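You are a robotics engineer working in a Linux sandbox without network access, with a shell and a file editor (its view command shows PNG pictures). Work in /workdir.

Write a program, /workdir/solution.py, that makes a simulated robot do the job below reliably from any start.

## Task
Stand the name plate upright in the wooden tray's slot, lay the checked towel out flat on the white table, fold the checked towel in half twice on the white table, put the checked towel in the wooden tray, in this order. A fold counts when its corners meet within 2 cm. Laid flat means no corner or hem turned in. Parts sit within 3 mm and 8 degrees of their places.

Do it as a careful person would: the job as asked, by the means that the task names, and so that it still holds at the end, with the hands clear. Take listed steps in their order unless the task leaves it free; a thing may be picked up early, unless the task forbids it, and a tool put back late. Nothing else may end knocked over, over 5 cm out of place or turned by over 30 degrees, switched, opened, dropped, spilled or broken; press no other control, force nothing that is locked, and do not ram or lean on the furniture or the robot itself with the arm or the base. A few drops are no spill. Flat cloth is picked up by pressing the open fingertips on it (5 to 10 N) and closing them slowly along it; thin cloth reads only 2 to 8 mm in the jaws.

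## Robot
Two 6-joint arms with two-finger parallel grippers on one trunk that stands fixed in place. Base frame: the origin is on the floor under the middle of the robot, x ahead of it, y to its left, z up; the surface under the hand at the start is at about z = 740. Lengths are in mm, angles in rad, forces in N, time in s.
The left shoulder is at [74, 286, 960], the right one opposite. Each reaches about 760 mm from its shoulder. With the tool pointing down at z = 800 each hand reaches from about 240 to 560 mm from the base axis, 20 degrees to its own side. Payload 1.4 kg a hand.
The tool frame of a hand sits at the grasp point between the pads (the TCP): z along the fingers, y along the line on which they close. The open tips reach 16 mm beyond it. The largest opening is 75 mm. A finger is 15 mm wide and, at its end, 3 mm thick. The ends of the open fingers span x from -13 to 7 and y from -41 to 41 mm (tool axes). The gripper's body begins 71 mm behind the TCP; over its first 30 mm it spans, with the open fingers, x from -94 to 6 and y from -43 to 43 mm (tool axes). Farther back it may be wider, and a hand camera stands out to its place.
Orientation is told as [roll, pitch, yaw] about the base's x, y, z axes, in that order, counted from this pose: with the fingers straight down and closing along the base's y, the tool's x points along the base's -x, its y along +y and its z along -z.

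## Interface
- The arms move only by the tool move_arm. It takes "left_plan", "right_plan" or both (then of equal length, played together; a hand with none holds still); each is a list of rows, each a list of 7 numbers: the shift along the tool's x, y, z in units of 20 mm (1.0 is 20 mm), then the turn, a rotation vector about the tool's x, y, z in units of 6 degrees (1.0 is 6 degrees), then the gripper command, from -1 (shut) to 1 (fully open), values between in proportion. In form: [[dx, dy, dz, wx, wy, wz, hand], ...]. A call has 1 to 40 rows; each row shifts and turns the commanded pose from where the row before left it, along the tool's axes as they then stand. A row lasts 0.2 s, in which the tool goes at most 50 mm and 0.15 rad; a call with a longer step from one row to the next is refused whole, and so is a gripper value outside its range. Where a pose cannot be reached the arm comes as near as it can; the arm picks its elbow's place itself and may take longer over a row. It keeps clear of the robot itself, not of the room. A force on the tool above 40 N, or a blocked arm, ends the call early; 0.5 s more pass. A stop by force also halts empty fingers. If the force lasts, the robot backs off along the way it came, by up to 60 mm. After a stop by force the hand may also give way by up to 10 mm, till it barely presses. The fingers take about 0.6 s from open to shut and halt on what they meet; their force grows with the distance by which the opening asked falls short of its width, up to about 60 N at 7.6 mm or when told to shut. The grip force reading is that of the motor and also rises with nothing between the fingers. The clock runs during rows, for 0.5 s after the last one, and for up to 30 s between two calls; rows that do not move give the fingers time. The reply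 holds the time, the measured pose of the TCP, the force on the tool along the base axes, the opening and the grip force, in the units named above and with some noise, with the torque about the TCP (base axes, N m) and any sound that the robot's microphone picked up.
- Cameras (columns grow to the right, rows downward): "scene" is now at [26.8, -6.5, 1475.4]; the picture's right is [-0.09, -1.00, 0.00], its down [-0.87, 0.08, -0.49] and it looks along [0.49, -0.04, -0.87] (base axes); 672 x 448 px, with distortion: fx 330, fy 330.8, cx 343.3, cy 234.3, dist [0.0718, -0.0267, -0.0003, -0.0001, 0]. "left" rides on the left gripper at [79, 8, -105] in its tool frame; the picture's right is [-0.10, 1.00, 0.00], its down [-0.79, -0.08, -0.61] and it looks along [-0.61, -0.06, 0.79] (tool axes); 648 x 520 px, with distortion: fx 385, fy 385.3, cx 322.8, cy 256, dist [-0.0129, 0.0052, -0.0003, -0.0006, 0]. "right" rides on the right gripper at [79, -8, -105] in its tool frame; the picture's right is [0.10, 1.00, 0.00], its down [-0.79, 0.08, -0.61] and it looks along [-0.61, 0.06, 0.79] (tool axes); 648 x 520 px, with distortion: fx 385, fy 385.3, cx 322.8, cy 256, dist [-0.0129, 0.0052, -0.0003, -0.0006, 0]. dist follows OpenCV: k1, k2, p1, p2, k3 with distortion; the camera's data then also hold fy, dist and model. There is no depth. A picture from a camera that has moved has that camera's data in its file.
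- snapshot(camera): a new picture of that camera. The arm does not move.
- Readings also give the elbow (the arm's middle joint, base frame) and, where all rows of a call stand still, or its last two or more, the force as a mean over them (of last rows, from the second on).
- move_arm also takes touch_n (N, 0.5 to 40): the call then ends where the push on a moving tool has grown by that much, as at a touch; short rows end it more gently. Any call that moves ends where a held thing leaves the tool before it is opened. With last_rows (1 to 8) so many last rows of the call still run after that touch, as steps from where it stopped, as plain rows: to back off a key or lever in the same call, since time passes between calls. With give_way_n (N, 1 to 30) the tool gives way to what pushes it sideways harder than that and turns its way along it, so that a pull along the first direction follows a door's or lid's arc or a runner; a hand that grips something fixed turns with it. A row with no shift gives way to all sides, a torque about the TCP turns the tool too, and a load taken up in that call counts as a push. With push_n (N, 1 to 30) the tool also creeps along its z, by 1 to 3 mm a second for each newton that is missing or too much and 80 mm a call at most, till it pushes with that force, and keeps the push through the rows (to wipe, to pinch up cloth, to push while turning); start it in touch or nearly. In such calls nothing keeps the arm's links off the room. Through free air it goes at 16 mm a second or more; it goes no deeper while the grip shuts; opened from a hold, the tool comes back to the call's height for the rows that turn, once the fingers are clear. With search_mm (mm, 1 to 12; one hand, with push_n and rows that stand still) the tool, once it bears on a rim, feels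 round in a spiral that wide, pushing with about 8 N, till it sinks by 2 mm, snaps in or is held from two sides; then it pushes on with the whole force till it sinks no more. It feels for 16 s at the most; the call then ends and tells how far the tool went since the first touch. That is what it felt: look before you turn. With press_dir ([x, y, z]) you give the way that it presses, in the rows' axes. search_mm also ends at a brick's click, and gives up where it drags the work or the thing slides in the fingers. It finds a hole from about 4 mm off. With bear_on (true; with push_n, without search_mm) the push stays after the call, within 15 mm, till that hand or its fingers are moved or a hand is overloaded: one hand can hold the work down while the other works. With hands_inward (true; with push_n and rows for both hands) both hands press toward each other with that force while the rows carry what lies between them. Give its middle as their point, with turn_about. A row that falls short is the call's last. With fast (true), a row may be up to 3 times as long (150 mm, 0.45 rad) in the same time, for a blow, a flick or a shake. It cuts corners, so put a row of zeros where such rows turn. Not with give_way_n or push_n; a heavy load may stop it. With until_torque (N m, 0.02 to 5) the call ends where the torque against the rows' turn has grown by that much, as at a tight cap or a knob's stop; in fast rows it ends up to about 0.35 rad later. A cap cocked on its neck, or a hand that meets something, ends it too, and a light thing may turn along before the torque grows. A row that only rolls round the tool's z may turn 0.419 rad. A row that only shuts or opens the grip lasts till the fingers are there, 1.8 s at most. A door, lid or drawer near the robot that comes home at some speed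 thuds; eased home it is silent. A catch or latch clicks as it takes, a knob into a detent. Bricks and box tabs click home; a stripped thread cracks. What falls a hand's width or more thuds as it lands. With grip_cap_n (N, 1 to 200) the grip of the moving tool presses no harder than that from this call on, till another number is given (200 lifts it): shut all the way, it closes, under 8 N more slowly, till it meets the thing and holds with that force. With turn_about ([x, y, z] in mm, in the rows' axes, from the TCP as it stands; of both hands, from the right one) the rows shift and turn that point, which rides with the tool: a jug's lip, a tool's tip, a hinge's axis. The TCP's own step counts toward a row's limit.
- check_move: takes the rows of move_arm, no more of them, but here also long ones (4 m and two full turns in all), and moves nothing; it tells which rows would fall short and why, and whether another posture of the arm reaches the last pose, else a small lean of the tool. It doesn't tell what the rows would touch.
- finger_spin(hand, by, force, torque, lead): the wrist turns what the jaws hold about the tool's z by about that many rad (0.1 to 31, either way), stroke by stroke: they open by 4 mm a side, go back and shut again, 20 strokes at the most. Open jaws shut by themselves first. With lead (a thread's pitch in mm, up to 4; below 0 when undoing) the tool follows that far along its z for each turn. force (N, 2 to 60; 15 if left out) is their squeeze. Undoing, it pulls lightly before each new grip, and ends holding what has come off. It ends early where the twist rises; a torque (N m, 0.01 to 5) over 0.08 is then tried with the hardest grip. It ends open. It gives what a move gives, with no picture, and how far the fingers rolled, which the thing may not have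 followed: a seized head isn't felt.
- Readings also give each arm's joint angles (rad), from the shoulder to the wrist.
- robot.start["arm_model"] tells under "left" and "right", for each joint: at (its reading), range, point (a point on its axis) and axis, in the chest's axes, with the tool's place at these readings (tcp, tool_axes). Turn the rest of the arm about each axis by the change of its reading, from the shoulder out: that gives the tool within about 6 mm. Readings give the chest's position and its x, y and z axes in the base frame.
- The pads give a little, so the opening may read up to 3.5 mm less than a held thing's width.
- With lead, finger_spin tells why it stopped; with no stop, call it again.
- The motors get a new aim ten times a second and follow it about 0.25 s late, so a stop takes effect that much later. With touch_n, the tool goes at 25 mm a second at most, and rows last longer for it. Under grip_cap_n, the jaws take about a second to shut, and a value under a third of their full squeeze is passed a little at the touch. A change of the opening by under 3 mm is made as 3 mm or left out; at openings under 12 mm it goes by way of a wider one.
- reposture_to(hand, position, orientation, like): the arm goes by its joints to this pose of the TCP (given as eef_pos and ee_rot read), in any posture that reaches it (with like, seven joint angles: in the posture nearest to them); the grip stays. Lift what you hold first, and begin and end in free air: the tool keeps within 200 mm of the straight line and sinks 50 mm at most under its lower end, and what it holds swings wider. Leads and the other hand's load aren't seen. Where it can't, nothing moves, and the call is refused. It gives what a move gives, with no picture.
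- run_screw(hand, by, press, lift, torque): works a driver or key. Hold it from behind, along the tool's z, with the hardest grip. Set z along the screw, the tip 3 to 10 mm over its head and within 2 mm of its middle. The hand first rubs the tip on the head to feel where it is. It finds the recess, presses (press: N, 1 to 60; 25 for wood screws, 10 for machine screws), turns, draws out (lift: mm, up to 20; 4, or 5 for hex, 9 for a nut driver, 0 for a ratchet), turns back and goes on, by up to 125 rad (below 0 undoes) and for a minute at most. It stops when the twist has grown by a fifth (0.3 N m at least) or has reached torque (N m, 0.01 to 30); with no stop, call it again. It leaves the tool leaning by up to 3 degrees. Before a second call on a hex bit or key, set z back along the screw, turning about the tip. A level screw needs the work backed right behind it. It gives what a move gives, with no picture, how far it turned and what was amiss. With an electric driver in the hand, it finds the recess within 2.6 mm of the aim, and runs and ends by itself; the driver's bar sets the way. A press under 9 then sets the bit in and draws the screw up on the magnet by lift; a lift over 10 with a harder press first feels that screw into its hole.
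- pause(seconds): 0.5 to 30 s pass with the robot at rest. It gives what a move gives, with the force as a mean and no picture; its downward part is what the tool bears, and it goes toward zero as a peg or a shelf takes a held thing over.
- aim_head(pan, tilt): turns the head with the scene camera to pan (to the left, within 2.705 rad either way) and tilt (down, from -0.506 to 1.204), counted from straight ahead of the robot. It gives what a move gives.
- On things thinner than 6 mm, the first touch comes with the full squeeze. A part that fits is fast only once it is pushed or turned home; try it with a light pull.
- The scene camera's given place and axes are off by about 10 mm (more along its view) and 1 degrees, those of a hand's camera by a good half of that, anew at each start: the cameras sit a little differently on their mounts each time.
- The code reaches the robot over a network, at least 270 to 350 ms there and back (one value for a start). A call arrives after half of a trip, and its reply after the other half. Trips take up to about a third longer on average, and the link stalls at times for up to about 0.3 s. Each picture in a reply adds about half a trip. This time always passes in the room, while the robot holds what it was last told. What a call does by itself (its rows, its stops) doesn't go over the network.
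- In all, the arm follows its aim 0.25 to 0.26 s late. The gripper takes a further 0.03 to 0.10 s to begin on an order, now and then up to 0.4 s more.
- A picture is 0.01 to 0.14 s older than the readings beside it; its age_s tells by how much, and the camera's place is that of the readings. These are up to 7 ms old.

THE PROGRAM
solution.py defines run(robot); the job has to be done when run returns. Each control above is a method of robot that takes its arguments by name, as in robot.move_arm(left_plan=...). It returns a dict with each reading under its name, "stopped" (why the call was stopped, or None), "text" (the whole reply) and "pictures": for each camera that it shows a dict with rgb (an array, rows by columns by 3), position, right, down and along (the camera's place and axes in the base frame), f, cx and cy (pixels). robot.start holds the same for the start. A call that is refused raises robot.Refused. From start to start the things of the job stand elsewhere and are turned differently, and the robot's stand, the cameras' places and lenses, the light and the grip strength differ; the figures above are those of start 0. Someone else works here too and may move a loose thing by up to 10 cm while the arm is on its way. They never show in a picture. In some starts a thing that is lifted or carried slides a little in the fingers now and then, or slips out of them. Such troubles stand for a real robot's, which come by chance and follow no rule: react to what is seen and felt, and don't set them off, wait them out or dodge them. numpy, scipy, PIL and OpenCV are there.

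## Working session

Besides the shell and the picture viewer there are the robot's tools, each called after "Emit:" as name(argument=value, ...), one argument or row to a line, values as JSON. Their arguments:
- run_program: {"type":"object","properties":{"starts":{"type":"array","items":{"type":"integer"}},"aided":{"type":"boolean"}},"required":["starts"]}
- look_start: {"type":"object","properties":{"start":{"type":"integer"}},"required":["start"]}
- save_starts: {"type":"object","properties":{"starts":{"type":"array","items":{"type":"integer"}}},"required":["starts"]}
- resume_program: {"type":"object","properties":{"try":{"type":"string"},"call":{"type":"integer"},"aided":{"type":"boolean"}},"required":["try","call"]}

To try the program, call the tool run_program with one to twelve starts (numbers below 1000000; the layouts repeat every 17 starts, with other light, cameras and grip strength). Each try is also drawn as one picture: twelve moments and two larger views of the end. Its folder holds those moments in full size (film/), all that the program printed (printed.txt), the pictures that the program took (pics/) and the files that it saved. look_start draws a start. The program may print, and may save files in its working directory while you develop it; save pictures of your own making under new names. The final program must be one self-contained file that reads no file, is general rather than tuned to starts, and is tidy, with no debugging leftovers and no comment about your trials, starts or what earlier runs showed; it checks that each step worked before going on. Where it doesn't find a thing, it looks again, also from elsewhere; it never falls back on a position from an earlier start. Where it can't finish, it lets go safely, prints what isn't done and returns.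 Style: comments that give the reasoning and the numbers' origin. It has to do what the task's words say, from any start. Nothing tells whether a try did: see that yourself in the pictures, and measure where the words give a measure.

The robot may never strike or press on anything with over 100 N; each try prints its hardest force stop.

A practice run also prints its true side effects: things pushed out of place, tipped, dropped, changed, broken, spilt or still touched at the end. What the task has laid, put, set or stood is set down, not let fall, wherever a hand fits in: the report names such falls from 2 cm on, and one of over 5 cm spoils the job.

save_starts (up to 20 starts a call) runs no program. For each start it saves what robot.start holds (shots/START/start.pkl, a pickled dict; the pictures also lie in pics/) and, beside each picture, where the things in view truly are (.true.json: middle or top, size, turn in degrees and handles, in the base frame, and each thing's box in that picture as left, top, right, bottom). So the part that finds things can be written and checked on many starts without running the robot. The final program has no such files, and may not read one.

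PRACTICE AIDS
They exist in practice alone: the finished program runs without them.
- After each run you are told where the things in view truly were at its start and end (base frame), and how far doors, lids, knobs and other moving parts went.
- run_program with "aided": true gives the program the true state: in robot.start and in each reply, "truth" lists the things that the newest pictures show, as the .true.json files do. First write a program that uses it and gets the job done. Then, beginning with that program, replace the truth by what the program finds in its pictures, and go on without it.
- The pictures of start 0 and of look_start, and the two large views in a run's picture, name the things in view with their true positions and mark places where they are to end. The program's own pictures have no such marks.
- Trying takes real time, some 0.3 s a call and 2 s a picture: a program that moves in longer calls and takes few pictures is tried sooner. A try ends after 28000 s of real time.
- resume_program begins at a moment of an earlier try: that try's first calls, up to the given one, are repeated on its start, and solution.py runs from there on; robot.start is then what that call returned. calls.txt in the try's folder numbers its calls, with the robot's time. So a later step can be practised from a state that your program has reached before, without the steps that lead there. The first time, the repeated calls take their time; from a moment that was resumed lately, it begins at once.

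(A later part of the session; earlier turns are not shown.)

```bash
cd /workdir; cat src/j_job.py
```

```text
# ---------------------------------------------------------------- the robot at the table

PRESS = 16.0               # the soft arm turns this overtravel into the 5 to 10 N that a pinch needs
HEAD_TILT = 1.05           # with the head straight, the scene camera then sees the whole table


class Station:
    """The robot with calibrated cameras, and where the tray stands."""

    def __init__(self, robot):
        self.robot, self.body = robot, Body(robot)
        self.tray = self.table = self.near = self.surveyed = None

    def park(self, hands=HANDS):
        """Beside the table's near corners the arms hide nothing from the scene camera."""
        goals = {h: (vec(250, SIDE[h] * 520, 980), tool_down(SIDE[h] * np.pi / 4)) for h in hands}
        goals = {h: goal for h, goal in goals.items() if norm(self.body.aim(h)[0] - goal[0]) > 15}
        if goals:
            self.body.move(goals, step=45, by_joints=True)
            self.body.settle(goals)

    def hand_view(self, hand, tip, yaw, lean=0.0):
        pose = self.body.arm[hand].reach(tip, np.radians(yaw), np.radians(lean))
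        if pose is None:
            return None
        self.body.move({hand: pose}, step=45, by_joints=True, grip=1.0)
        return self.body.look(hand)

    def head_view(self, pan=0.0):
        self.robot.aim_head(pan=float(pan), tilt=HEAD_TILT)
        return self.body.look("scene")

    def find_tray(self):
        """With the head straight first, then turned to either side."""
        for pan in (0.0, -0.6, 0.6, -0.3):
            view = self.head_view(pan)
            tray = tray_pose(view)
            if tray is not None:
                return tray, view
        raise Trouble("the wooden tray is not to be seen")

    def survey(self):
        """Shows the tray to all three cameras and calibrates them on it. Turning the head brings the
        tray to the part of the scene picture where the towel will be."""
        self.park()
        for _ in range(3):
            tray, first = self.find_tray()
            x, y, side = tray[0], tray[1], np.sign(tray[1])
            self.near = "left" if side > 0 else "right"
            far = OTHER[self.near]
            views = [first] + [self.head_view(heading(tray) + side * turn) for turn in (-0.1, 0.45)]
            self.robot.aim_head(pan=0.0, tilt=HEAD_TILT)
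            views += [self.hand_view(far, vec(min(x - 110, 380), side * min(abs(y) - 340, 40), 880), 0),   # for the fingertips
                      self.hand_view(far, vec(min(x - 130, 370), side * min(abs(y) - 170, 130), 1020), side * 50, 10),
                      self.hand_view(far, vec(min(x - 20, 450), side * min(abs(y) - 220, 130), 980), side * 90, 15)]
            self.park([far])
            views += [self.hand_view(self.near, vec(x - 110, y - side * 300, 880), -side * 10),
                      self.hand_view(self.near, vec(x - 80, y - side * 50, 930), side * 90),
                      self.hand_view(self.near, vec(x - 130, y, 840), 0, -15),
                      self.hand_view(self.near, vec(x - 130, y, 950), 0)]
            self.park([self.near])
            if norm((self.find_tray()[0] - tray) * (1, 1, 150)) > 5:
                continue                                    # it was moved meanwhile
            self.surveyed = [view for view in views if view is not None], tray
            self.tray, agreeing = calibrate(self.body, *self.surveyed)
            if len(agreeing) >= 6 and len(set(agreeing)) == 3:
                self.table = find_table(self.body.correct(first), self.tray)
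                return
        raise Trouble("the cameras do not agree on the tray")

    def look_at_table(self, holding=()):
        """The table from above, with the free hands out of the way. The tray may have been moved."""
        self.park([hand for hand in HANDS if hand not in holding])
        view = self.body.look("scene")
        tray = None if holding else tray_pose(view)
        if tray is not None:
            self.tray = tray
        return Top(view, self.table, self.tray)

    def find_towel(self):
        """From above; failing that with the head turned to either side, and by each hand's camera along the stand's edge."""
        top = self.look_at_table()
        for pan in (0.6, -0.6):
            if not top.cloth.any():
                top = Top(self.head_view(pan), self.table, self.tray)
                self.robot.aim_head(pan=0.0, tilt=HEAD_TILT)
        for hand in HANDS:
            if not top.cloth.any():
                view = self.hand_view(hand, vec(300, SIDE[hand] * 200, 980), -SIDE[hand] * 90)
                top = top if view is None else Top(view, self.table, self.tray)
                self.park()
        if not top.cloth.any():
            raise Trouble("the towel is not to be seen on the table")
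        return top

    def feel_table(self):
        """A pinch needs both fingertips level within a degree, which the cameras alone don't give. So
        each hand bears on the bare table with one fingertip and then the other, in two directions."""
        body, touches = self.body, []
        for hand in HANDS:
            base = body.arm[hand].base[:2]
            for _ in range(3):
                spots = self.look_at_table().bare(70)
                spots = spots[(np.linalg.norm(spots - base, axis=1) < 450) & (spots[:, 0] > 280)]
                if not len(spots):
                    break
                spot = spots[np.linalg.norm(spots - vec(420, SIDE[hand] * 150), axis=1).argmin()]
                felt = []
                for yaw in (0.0, -SIDE[hand] * np.pi / 2):
                    for side in (-1, 1):
                        R = tool_down(yaw, 0.0, side * np.radians(-5))
                        p = at_height(spot, TABLE_Z) - TIP * R[:, 2]
                        if side < 0:
                            body.move({hand: (p + 45 * UP, R)}, by_joints=True, grip=1.0)
                        body.move({hand: [(p + 12 * UP, R)] * (side < 0) + [(p - PRESS * UP, R)]}, step=9, rest=2)
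                        felt.append((hand, side, body.reading(hand)))
                    body.move({hand: (p + 60 * UP, R)}, step=20)
                if np.linalg.norm(self.look_at_table().bare(50) - spot, axis=1).min() < 5:    # and it still is bare
                    touches += felt
                    break
        calibrate(body, *self.surveyed, touches)

    def clear(self, hand, poses, grip):
        """Whether the arm passes these poses without meeting a limit or the robot's stand."""
        if min(self.body.arm[hand].margin(*pose) for pose in poses) < 0.1:
            return False
        rows, (p0, R0) = [], self.body.told[hand]
        for p, R in (self.body.arm[hand].read(*pose) for pose in poses):
            rows.append([float(v) for v in np.r_[R0.T @ (p - p0) / ROW_MM, rotvec(R0.T @ R) / ROW_RAD, grip]])
            p0, R0 = p, R
        return "fall short" not in self.robot.check_move(**{hand + "_plan": rows})["text"]


# ---------------------------------------------------------------- step 1: the name plate

SURE = 0.55                # the lettering scores 0.7 to 0.9, other things under 0.4
PAD = vec(-3, 0, 8)        # the middle of the pads' last 16 mm, tool axes
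PLATE_GRIP = vec(0, 0, 16)     # 12 mm under the top edge: the fingertips stay above the slot's box
SPARE = vec(3, 0, 0)           # room for the last corrections


class PlateWork:
    """The plate is held by its two narrow edges: so the hand gets to it even under the stand's
    overhang, and its camera sees the plate's foot and the slot together."""

    def __init__(self, station):
        self.station, self.body, self.hand = station, station.body, station.near

    def run(self):
        plate = None
        for _ in range(5):
            held, plate = self.pick_up(plate or self.search()), None
            if held is None:
                continue
            try:
                # If the camera sees it edge-on, it is taken anew in the open.
                if abs(held[1][0, 2]) < np.sin(np.radians(19)) and self.insert(held):
                    return
            finally:
                if self.holding():
                    plate = self.stand_down(held)
        raise Trouble("the name plate does not stand in its slot")

    def search(self):
        """Looks along the strip before the tray, then along the rest of the table."""
        x, y, side = self.station.tray[0], self.station.tray[1], SIDE[self.hand]
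        for back, aside in ((110, 110), (110, 20), (110, -70), (150, 60), (150, -30), (60, 200), (150, 200),
                            (110, -160), (0, 110), (0, 200), (110, 300), (0, 300), (110, 400), (0, 400)):
            view = self.station.hand_view(self.hand, vec(max(x - back, 270), y - side * aside, 865), side * 90)
            score, plate = (0, None) if view is None else Lettering(view).find()
            if score > SURE:
                facing_ahead = self.body.arm[self.hand].reach(self.body.tip(self.hand) + 10 * UP, 0.0, -0.2)
                self.body.move({self.hand: facing_ahead}, by_joints=True)
                return plate
        raise Trouble("the name plate is not to be seen")

    def pose_at(self, plate, lean, away, up):
        """The grasp pose with that lean (degrees), shifted away from the robot and up; None if the
        arm can't get there."""
        yaw = wrap(heading(plate[1][:, 1]) - self.station.tray[2], np.pi) + self.station.tray[2]
        R = tool_down(yaw, np.radians(lean))
        p = plate[0] + plate[1] @ PLATE_GRIP - R @ PAD + vec(away, 0, up)
        way = [p + vec(50, 0, 30), p - 30 * R[:, 2] - SPARE, p - SPARE]
        return (p, R) if self.station.clear(self.hand, [(point, R) for point in way], 1.0) else None

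    def look_closely(self, plate):
        """From the robot's side or, where the stand is in the way, from behind."""
        for option in ((-15, 10, 37), (-39, 64, 30), (0, 0, 38)):
            pose = self.pose_at(plate, *option)
            if pose is not None:
                way = [(pose[0] + (40, 0, 20), pose[1])] if norm(self.body.aim(self.hand)[0] - pose[0]) > 70 else []
                self.body.move({self.hand: way + [pose]}, step=30, by_joints=True, rest=1)
                score, seen = Lettering(self.body.look(self.hand)).find()
                print("hover %.2f" % score, seen and seen[0] - plate[0])
                if score > SURE:
                    return seen
        return None

    def shift(self, by, **options):
        p, R = self.body.aim(self.hand)
        self.body.move({self.hand: (p + by, R)}, **options)

    def pick_up(self, plate):
        """Returns the plate's pose in tool axes, or None if it isn't in the hand."""
        body, hand = self.body, self.hand
        for _ in range(3):                          # till two looks agree: the plate may be moved meanwhile
            before, plate = plate, self.look_closely(plate)
            if plate is None:
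                self.shift(vec(40, 0, 25))
                return None
            if norm(plate[0] - before[0]) < 10:
                break
        # Leaning the hand away from the robot, and taking the plate lower, keeps it clear of the stand.
        options = (-15, 0, 0), (-15, 4, 0), (-33, 0, -8), (-39, 4, -16), (-5, 0, 0), (10, 0, 0)
        poses = (self.pose_at(plate, *option) for option in options)
        p, R = next((pose for pose in poses if pose is not None), (None, None))
        if p is None:
            raise Trouble("the name plate is out of reach")
        body.approach(hand, (p, R), -R[:, 2], (36, 27, 0))
        body.jaws([hand], opening(2 * PLATE_HALF[0] - 10), rows=8)
        body.jaws([hand], -1.0, rows=1, rest=1)
        p, R = body.pose(hand)
        held = R.T @ (plate[0] - p) * (1, 0, 1), R.T @ plate[1]
        if not self.holding():
            body.jaws([hand], 1.0)
        self.shift(-42 * R[:, 2], step=12)
        if not self.holding():
            self.shift(vec(40, 0, 20))
            return None
        return held

    def holding(self):
        return abs(self.body.width(self.hand) - 2 * PLATE_HALF[0] + 1.5) < 4

    def carry_pose(self, held, foot, yaw):
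        """The hand's pose that holds the plate upright across yaw, with its foot's middle at foot."""
        across = heading((self.body.pose(self.hand)[1] @ held[1])[:, 1])
        R = rot(UP * (across + wrap(yaw - across, np.pi) - np.pi / 2)) @ held[1].T
        return foot + PLATE_HALF[2] * UP - R @ held[0], R

    def let_go(self):
        """Stops pressing, opens, and draws the fingers out along their length."""
        (p, R), (aim, _) = self.body.pose(self.hand), self.body.aim(self.hand)
        self.shift((p - aim) * (1, 1, 0.7))
        self.body.jaws([self.hand], 1.0)
        self.shift(-45 * R[:, 2], step=15)

    def stand_down(self, held):
        """Stands the plate on the table in front of the slot and returns its pose."""
        tray = self.station.tray
        foot = np.r_[out_of(tray, (BOX_X - 38, 0)), TABLE_Z]
        goal = self.carry_pose(held, foot, tray[2])
        self.body.move({self.hand: (goal[0] + 38 * UP, goal[1])}, step=15)
        self.body.approach(self.hand, goal, UP, (12, 6, -7))
        self.let_go()
        return standing_plate(*foot[:2], tray[2] - np.pi / 2)

    def sight(self, held):
        """Holds the plate just behind the slot, where one picture shows both: the camera's errors then
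        cancel. Returns the plate's pose in the hand and the slot's, or None for the slot."""
        body, hand, tray = self.body, self.hand, self.station.tray
        mouth = np.r_[out_of(tray, (BOX_X, 0)), BOX_Z]
        for behind in (36, 44):
            body.move({hand: self.carry_pose(held, mouth + behind * along(tray[2]) + 14 * UP, tray[2])}, step=20, rest=1)
            view = body.look(hand)
            p, R = view.tool
            plate, slot = find_held_plate(view, (p + R @ held[0], R @ held[1])), find_slot(view, tray)
            print("slot", slot and (slot[0] - mouth, np.degrees(slot[1] - tray[2]).round(1)), "plate", plate and (R.T @ (plate[0] - p) - held[0], np.degrees(rotvec(held[1].T @ R.T @ plate[1]))))
            if plate is not None:
                held = R.T @ (plate[0] - p), R.T @ plate[1]
                if slot is not None:
                    break
        return held, slot

    def enter(self, held, slot):
        """Lowers the plate into the slot; True if it is in. From 9 mm on it can't topple any more,
        and pulling it out askew could lift the light tray."""
        body, hand = self.body, self.hand
        goal = self.carry_pose(held, *slot)
        body.move({hand: (goal[0] + 17 * UP, goal[1])}, step=12)
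        body.approach(hand, goal, UP, (12, 8, 4))
        print("off", body.pose(hand)[0] - goal[0])

        def depth():
            return goal[0][2] - body.pose(hand)[0][2]

        # The soft arm turns 8 mm of overtravel into about 4 N: light enough to slide the foot about on the rim.
        self.shift(-12 * UP, step=3, rest=1)
        p, R = body.aim(hand)
        print("depth %.1f" % depth())
        for aside in (0, 3.5, -3.5):
            if depth() < 4:
                sweep = [(p + rot(UP * slot[1]) @ vec(ahead, aside, 0), R) for ahead in (-5, 5, 0)]
                body.move({hand: sweep}, step=1.2, rest=1)
                print("sweep %.1f" % depth())
        if depth() >= 4:
            self.shift(-(SLOT_DEPTH - 2) * UP, step=4, rest=1)
        print("in %.1f" % depth())
        return depth() > 9

    def insert(self, held):
        body, hand = self.body, self.hand
        for _ in range(5):
            held, slot = self.sight(held)
            if not self.holding():
                return False
            if slot is None:                          # the tray has been moved
                self.shift(80 * UP)
                self.station.park([hand])
                self.station.tray = self.station.find_tray()[0]
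                body.move({hand: self.carry_pose(held, at_height(self.station.tray, 880) - (110, 0, 0),
                                                 self.station.tray[2])}, by_joints=True)
            elif self.enter(held, slot):
                self.let_go()
                return self.seated(slot)
            else:
                body.move({hand: self.carry_pose(held, slot[0] + 16 * UP, slot[1])}, step=8)
        return False

    def seated(self, slot):
        """The lettering must show where it is when the plate stands on the slot's floor."""
        def pose_of(x, y, yaw):
            return vec(x, y, slot[0][2] - SLOT_DEPTH + PLATE_HALF[2]), rot(UP * yaw)

        lettering = Lettering(self.body.look(self.hand))
        score, plate = lettering.refine(pose_of, np.r_[slot[0][:2], slot[1] - np.pi / 2])
        print("seated %.2f" % score, plate[0] - slot[0])
        return score > SURE and norm((plate[0] - slot[0])[:2]) < 6
```

```bash
cd /workdir; sed -n 1,227p src/a_core.py; grep -n "print\|dev_\|V\.get\|blame" src/b_tray.py src/c_plate.py; grep -n "#\|\"\"\"" src/b_tray.py src/c_plate.py | cut -c1-200
```

```text
from collections import namedtuple

import numpy as np
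import cv2
from scipy import ndimage, optimize
from scipy.spatial.transform import Rotation

HANDS = ("left", "right")
SIDE = {"left": 1.0, "right": -1.0}
OTHER = {"left": "right", "right": "left"}
UP = np.array([0.0, 0.0, 1.0])
TABLE_Z = 740.0                       # given height of the work surface
TIP = 16.0                            # the fingertips reach this far beyond the TCP
OPEN_MM = 75.0
DOWN = np.diag([-1.0, 1.0, -1.0])     # tool axes at roll = pitch = yaw = 0
HAND_HULL = np.array([(x, y, z) for y in (-50, 50) for x, z in ((-94, -71), (6, -71), (50, -90), (100, -100))])  # body, camera


class Trouble(Exception):
    """A step cannot be done."""


# ---------------------------------------------------------------- geometry

def vec(*v):
    return np.array(v, float)


def norm(v):
    return float(np.linalg.norm(v))


def unit(v):
    return np.asarray(v, float) / max(norm(v), 1e-9)


def at_height(p, z):
    return vec(p[0], p[1], z)


def heading(v):
    return float(np.arctan2(v[1], v[0]))


def along(angle):
    return vec(np.cos(angle), np.sin(angle), 0.0)


def wrap(angle, period=2 * np.pi):
    return (angle + period / 2) % period - period / 2


def rot(v):
    return Rotation.from_rotvec(v).as_matrix()


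def rotvec(R):
    return Rotation.from_matrix(R).as_rotvec()


def tool_down(yaw, lean=0.0, roll=0.0):
    """Fingers down with the hand camera looking toward yaw; lean swings the fingertips
    that way (about the closing line), roll swings them to the left of it."""
    cy, sy, cl, sl, cr, sr = np.cos(yaw), np.sin(yaw), np.cos(lean), np.sin(lean), np.cos(roll), np.sin(roll)
    return (np.array([[cy, -sy, 0], [sy, cy, 0], [0, 0, 1]]) @ np.array([[cl, 0, -sl], [0, 1, 0], [sl, 0, cl]])
            @ np.array([[1, 0, 0], [0, cr, -sr], [0, sr, cr]]) @ DOWN)


# ---------------------------------------------------------------- arm kinematics

class Arm:
    """Closed-form kinematics; the lengths and limits are taken from the robot's arm_model.
    Joints here: azimuth, shoulder, elbow, wrist pitch, wrist side tilt, roll."""

    def __init__(self, model, chest):
        point, axis = np.array(model["point"]) + chest, np.array(model["axis"])
        at, limits = np.array(model["at"]), np.array(model["range"])
        self.base = at_height(point[0], point[1][2])
        self.offset = norm(point[1] - self.base)
        self.upper, self.fore = norm(point[3] - point[1]), norm(point[4] - point[3])
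        self.crank = at[1] + at[3] - np.arccos((point[4] - point[3])[2] / self.fore)
        wrist = point[6] + axis[6] * ((point[5] - point[6]) @ axis[6])
        self.link = norm(wrist - point[4])
        self.tcp = np.array(model["tool_axes"]) @ (np.array(model["tcp"]) + chest - wrist)
        self.limits = np.array([[-2.5, 2.5], limits[1], limits[3], limits[4],
                                limits[5] - np.pi / 2, limits[6]])
        self.error = np.zeros(6)
        self.floor = lambda points: TABLE_Z          # how high the things under these points are

    def points(self, q):
        """Shoulder, elbow, wrist pitch joint and wrist centre."""
        out = along(q[0])
        pts = [self.base + self.offset * out]
        for length, a in ((self.upper, q[1]), (self.fore, q[1] + q[2] - self.crank),
                          (self.link, q[1] + q[2] + q[3])):
            pts.append(pts[-1] + length * (out * np.sin(a) + UP * np.cos(a)))
        return pts

    def pose(self, q):
        R = self.axes(q[0], q[1] + q[2] + q[3], q[4], q[5])
        return self.points(q)[3] + R @ self.tcp, R

    @staticmethod
    def axes(azimuth, pitch, side, roll):
        return rot(UP * azimuth) @ Rotation.from_euler("YXZ", [pitch, side, roll]).as_matrix()

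    def angles(self, p, R):
        """The inverse of axes."""
        azimuth = heading(p - R @ self.tcp - self.base)
        c, s = np.cos(azimuth), np.sin(azimuth)
        M = np.array([[c, s, 0], [-s, c, 0], [0, 0, 1]]) @ R
        return vec(azimuth, np.arctan2(M[0, 2], M[2, 2]) % (2 * np.pi),
                   -np.arcsin(np.clip(M[1, 2], -1, 1)), np.arctan2(M[1, 0], M[1, 1]))

    def true(self, p, R, sign=1.0):
        """Where the hand is when it reads (p, R): each joint's reading is off by a steady angle."""
        q = self.joints(p, R)
        return (p, R) if q is None else self.pose(q + sign * self.error)

    def read(self, p, R):
        return self.true(p, R, -1.0)

    def joints(self, p, R):
        """The elbow-up solution, or None beyond the arm's length."""
        w = p - R @ self.tcp - self.base
        azimuth, pitch, side, roll = self.angles(p, R)
        r = np.hypot(w[0], w[1]) - self.offset - self.link * np.sin(pitch)
        z = w[2] - self.link * np.cos(pitch)
        bend = (r * r + z * z - self.upper ** 2 - self.fore ** 2) / (2 * self.upper * self.fore)
        if abs(bend) >= 1:
            return None
        bend = np.arccos(bend)
        shoulder = np.arctan2(r, z) - np.arctan2(self.fore * np.sin(bend), self.upper + self.fore * np.cos(bend))
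        elbow = bend + self.crank
        return vec(azimuth, shoulder, elbow, pitch - shoulder - elbow, side, roll)

    def margin(self, p, R):
        """Rad left to the nearest joint limit; a nearly straight elbow counts as one."""
        q = self.joints(p, R)
        if q is None:
            return -1.0
        q = q - self.error
        return float(min((q - self.limits[:, 0]).min(), (self.limits[:, 1] - q).min(),
                         q[2] - self.crank - 0.3))

    def fits(self, p, R, margin=0.1):
        hull = p + HAND_HULL @ R.T
        return (hull[:, 2] - self.floor(hull)).min() > 12 and self.margin(p, R) > margin

    def reach(self, tip, yaw, lean=0.0, on_table=False, slew=90):
        """The pose with the fingertips at tip that is nearest to the wished lean and yaw, slew degrees off at the
        most. On the table both tips must be level, and beyond 38 degrees of lean the camera would touch."""
        leans = np.arange(-22, 39, 4) if on_table else np.arange(-10, 91, 8)
        rolls = [0] if on_table else np.arange(-60, 61, 10)
        grid = np.radians([(t, l, r) for t in np.arange(-slew, slew + 1, 5 if on_table else 10) for l in leans for r in rolls])
        grid = np.vstack([[0, lean, 0], grid])
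        cost = (9 if on_table else 1) * grid[:, 0] ** 2 + (grid[:, 1] - lean) ** 2 + 1.5 * grid[:, 2] ** 2
        for turn, tilt, roll in grid[np.argsort(cost, kind="stable")]:
            R = tool_down(yaw + turn, tilt, roll)
            p = tip - TIP * R[:, 2]
            if self.fits(p, R) and (not on_table or self.margin(p + 60 * UP, R) > 0.05):
                return p, R
        return None

    def hold(self, tip, yaw):
        """The same for a hand that carries cloth. It swings its fingers away from the robot to
        gain reach, if possible about the base's y, which doesn't twist a hem held between both hands."""
        outward = heading(tip - self.base)
        grid = np.array([(tilt, share * outward, turn) for tilt in np.radians(np.arange(-35, 100, 5))
                         for share in (0, 0.35, 0.7, 1) for turn in np.radians(np.arange(-180, 180, 15))])
        cost = 0.3 * grid[:, 0] ** 2 + 2 * (grid[:, 1] * np.sin(grid[:, 0])) ** 2 + grid[:, 2] ** 2
        for tilt, way, turn in grid[np.argsort(cost, kind="stable")]:
            R = rot(tilt * along(way - np.pi / 2)) @ tool_down(yaw + turn)
            p = tip - TIP * R[:, 2]
            if self.fits(p, R, 0.12):
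                return p, R
        return None


# ---------------------------------------------------------------- cameras

class View:
    """A picture with the pinhole model of its camera (R: right, down, along as columns)."""

    def __init__(self, picture, camera="scene"):
        self.camera, self.tool, self.opening = camera, None, OPEN_MM
        self.rgb = np.ascontiguousarray(picture["rgb"][:, :, :3]).astype(np.uint8)
        self.K = np.array([[picture["f"], 0, picture["cx"]],
                           [0, picture.get("fy", picture["f"]), picture["cy"]], [0, 0, 1.0]])
        self.dist = np.array(picture.get("dist", np.zeros(5)), float)
        axes = np.array([picture["right"], picture["down"], picture["along"]], float).T
        self.R = Rotation.from_matrix(axes).as_matrix()
        self.p = np.array(picture["position"], float)
        self.given = self.p, self.R

    def hues(self, blur=0.8):
        """log(R/G) and log(G/B): shadows hardly change these."""
        f = cv2.GaussianBlur(self.rgb.astype(np.float32), (0, 0), blur) + 4
        return np.log(f[..., 0] / f[..., 1]), np.log(f[..., 1] / f[..., 2])

    def hidden(self):
        """The pixels that a hand camera's own fingers and gripper cover, with a margin."""
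        mask = np.zeros(self.rgb.shape[:2], np.uint8)
        if self.tool is not None:
            p, R = self.tool
            for side in (-1, 1):
                finger = [(x, side * (self.opening / 2 + y), z) for x, y, z in
                          ((7, 0, 16), (7, 3, 16), (-13, 0, 16), (7, 27, -50), (-50, 0, -60), (7, 0, -75), (7, 20, -75))]
                cv2.fillConvexPoly(mask, cv2.convexHull(self.project(p + finger @ R.T).astype(np.int32)), 1)
            mask[int(self.project(p + R @ vec(6, 0, -64))[1]):] = 1
        return cv2.dilate(mask, np.ones((13, 13), np.uint8)) > 0

    def inside(self, pixels, margin=0):
        rows, columns = self.rgb.shape[:2]
        return ((pixels >= margin) & (pixels <= vec(columns - 1, rows - 1) - margin)).all(-1)

    def project(self, points):
        points = np.asarray(points, float)
        c = (points - self.p) @ self.R
        depth = np.maximum(c[..., 2], 1e-3)
        x, y = c[..., 0] / depth, c[..., 1] / depth
        r2 = np.minimum(x * x + y * y, 2.2)       # the lens polynomial holds only within the picture
        k1, k2, p1, p2, k3 = self.dist[:5]
        gain = 1 + r2 * (k1 + r2 * (k2 + r2 * k3))
        u = x * gain + 2 * p1 * x * y + p2 * (r2 + 2 * x * x)
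        v = y * gain + p1 * (r2 + 2 * y * y) + 2 * p2 * x * y
        return np.stack([self.K[0, 0] * u + self.K[0, 2], self.K[1, 1] * v + self.K[1, 2]], -1)
src/c_plate.py:45:        # Wood and lamplight are yellowish as well as reddish, the print is only red.
src/c_plate.py:64:        # The print raises the tint by 0.2 or more; coloured shadows and joints stay far below.
src/b_tray.py:3:# ---------------------------------------------------------------- the tray, and calibration on it
src/b_tray.py:5:# Tray frame: origin in the middle of its floor, the slot's box on the -x wall. Sizes as measured.
src/b_tray.py:10:CAMERA_SPREAD = vec(6, 6, 8, 0.011, 0.011, 0.011)     # a hand camera's stated error: mm, rad
src/b_tray.py:11:TOE = vec(0, 41, TIP)        # the outer edge of a fully open fingertip
src/b_tray.py:12:APEX = vec(6, 1.2, TIP)      # the fingertip's corner that the hand camera sees; y counts from the pad
src/b_tray.py:16:    """Table points in a frame (x, y, yaw)."""
src/b_tray.py:25:    """By how many pixels these rays (camera axes) pass outside the tray: two boxes with rounded edges."""
src/b_tray.py:44:    """Pixels on the tray's outline, or None. Its wood is about 0.45 yellower than the table."""
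src/b_tray.py:57:        if near is None:        # a patch of the tray's size, within reach
src/b_tray.py:85:    """The pixels of the fully open fingers' tops: only the fingers are dark in all of a hand's views."""
src/b_tray.py:103:    """The tray's (x, y, yaw) from one view, or None. The box tells its two ends apart."""
src/b_tray.py:111:    # The fourth unknown is a margin in pixels: an uncalibrated camera shows the tray too large or small.
src/b_tray.py:118:    """Finds the tray's pose, the cameras' mounts and the wrists' offsets together, so that every view
src/b_tray.py:121:    the open fingertip on that side bore on the table."""
src/b_tray.py:130:    # First the fingertips alone, to know which part of each picture the fingers hide.
src/b_tray.py:150:            # The outline's pixels lie about 0.8 inside the edge; values[3:6] adjust this to each camera's blur.
src/c_plate.py:3:# ---------------------------------------------------------------- seeing the name plate
src/c_plate.py:5:# Plate axes: x along the lettering of the face toward -y, z up. Its pose is (middle, axes).
src/c_plate.py:7:LETTERING = ("######...####..#...##...#######.##......####",     # one sign a mm, on both faces
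src/c_plate.py:8:             "######..##..##.##..##..####.....##.....##..#",
src/c_plate.py:9:             "..##...##....####..##..####.....##.....##...",
src/c_plate.py:10:             "..##...##....##.#.####.#.######.##......###.",
src/c_plate.py:11:             "..##...##....##.###..###.##.....##........##",
src/c_plate.py:12:             "..##...##....##.###..###.##.....##.........#",
src/c_plate.py:13:             "..##....##..##..###..###.##.....##....##..##",
src/c_plate.py:14:             "..##.....####....#....#..######.######.####.")
src/c_plate.py:15:LETTERING_UP = 10.5        # its middle above the plate's middle
src/c_plate.py:26:    """Normalised correlation along the last axis."""
src/c_plate.py:40:    """Matches the red lettering in one view; the cream plate itself hardly differs from the table."""
src/c_plate.py:45:        # Wood and lamplight are yellowish as well as reddish, the print is only red.
src/c_plate.py:51:        self.pattern = np.pad([[sign == "#" for sign in row] for row in LETTERING], ((9, 9), (5, 5))).astype(np.float32)
src/c_plate.py:64:        # The print raises the tint by 0.2 or more; coloured shadows and joints stay far below.
src/c_plate.py:75:        """Pixels where there is more red than round about, the reddest first."""
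src/c_plate.py:82:        """The best match as (score, pose) for a plate that stands on the table."""
src/c_plate.py:99:    """Draws the outline of a convex thing to the edges where image falls off outward. corners_of
src/c_plate.py:101:    and the share of the outline that lies on a clear edge."""
src/c_plate.py:131:    """The middle of the slot's dark mouth and the tray's yaw, or None."""
src/c_plate.py:144:    """The pose of the plate in the jaws, seen against the wood, which reflects little blue; or None."""
```

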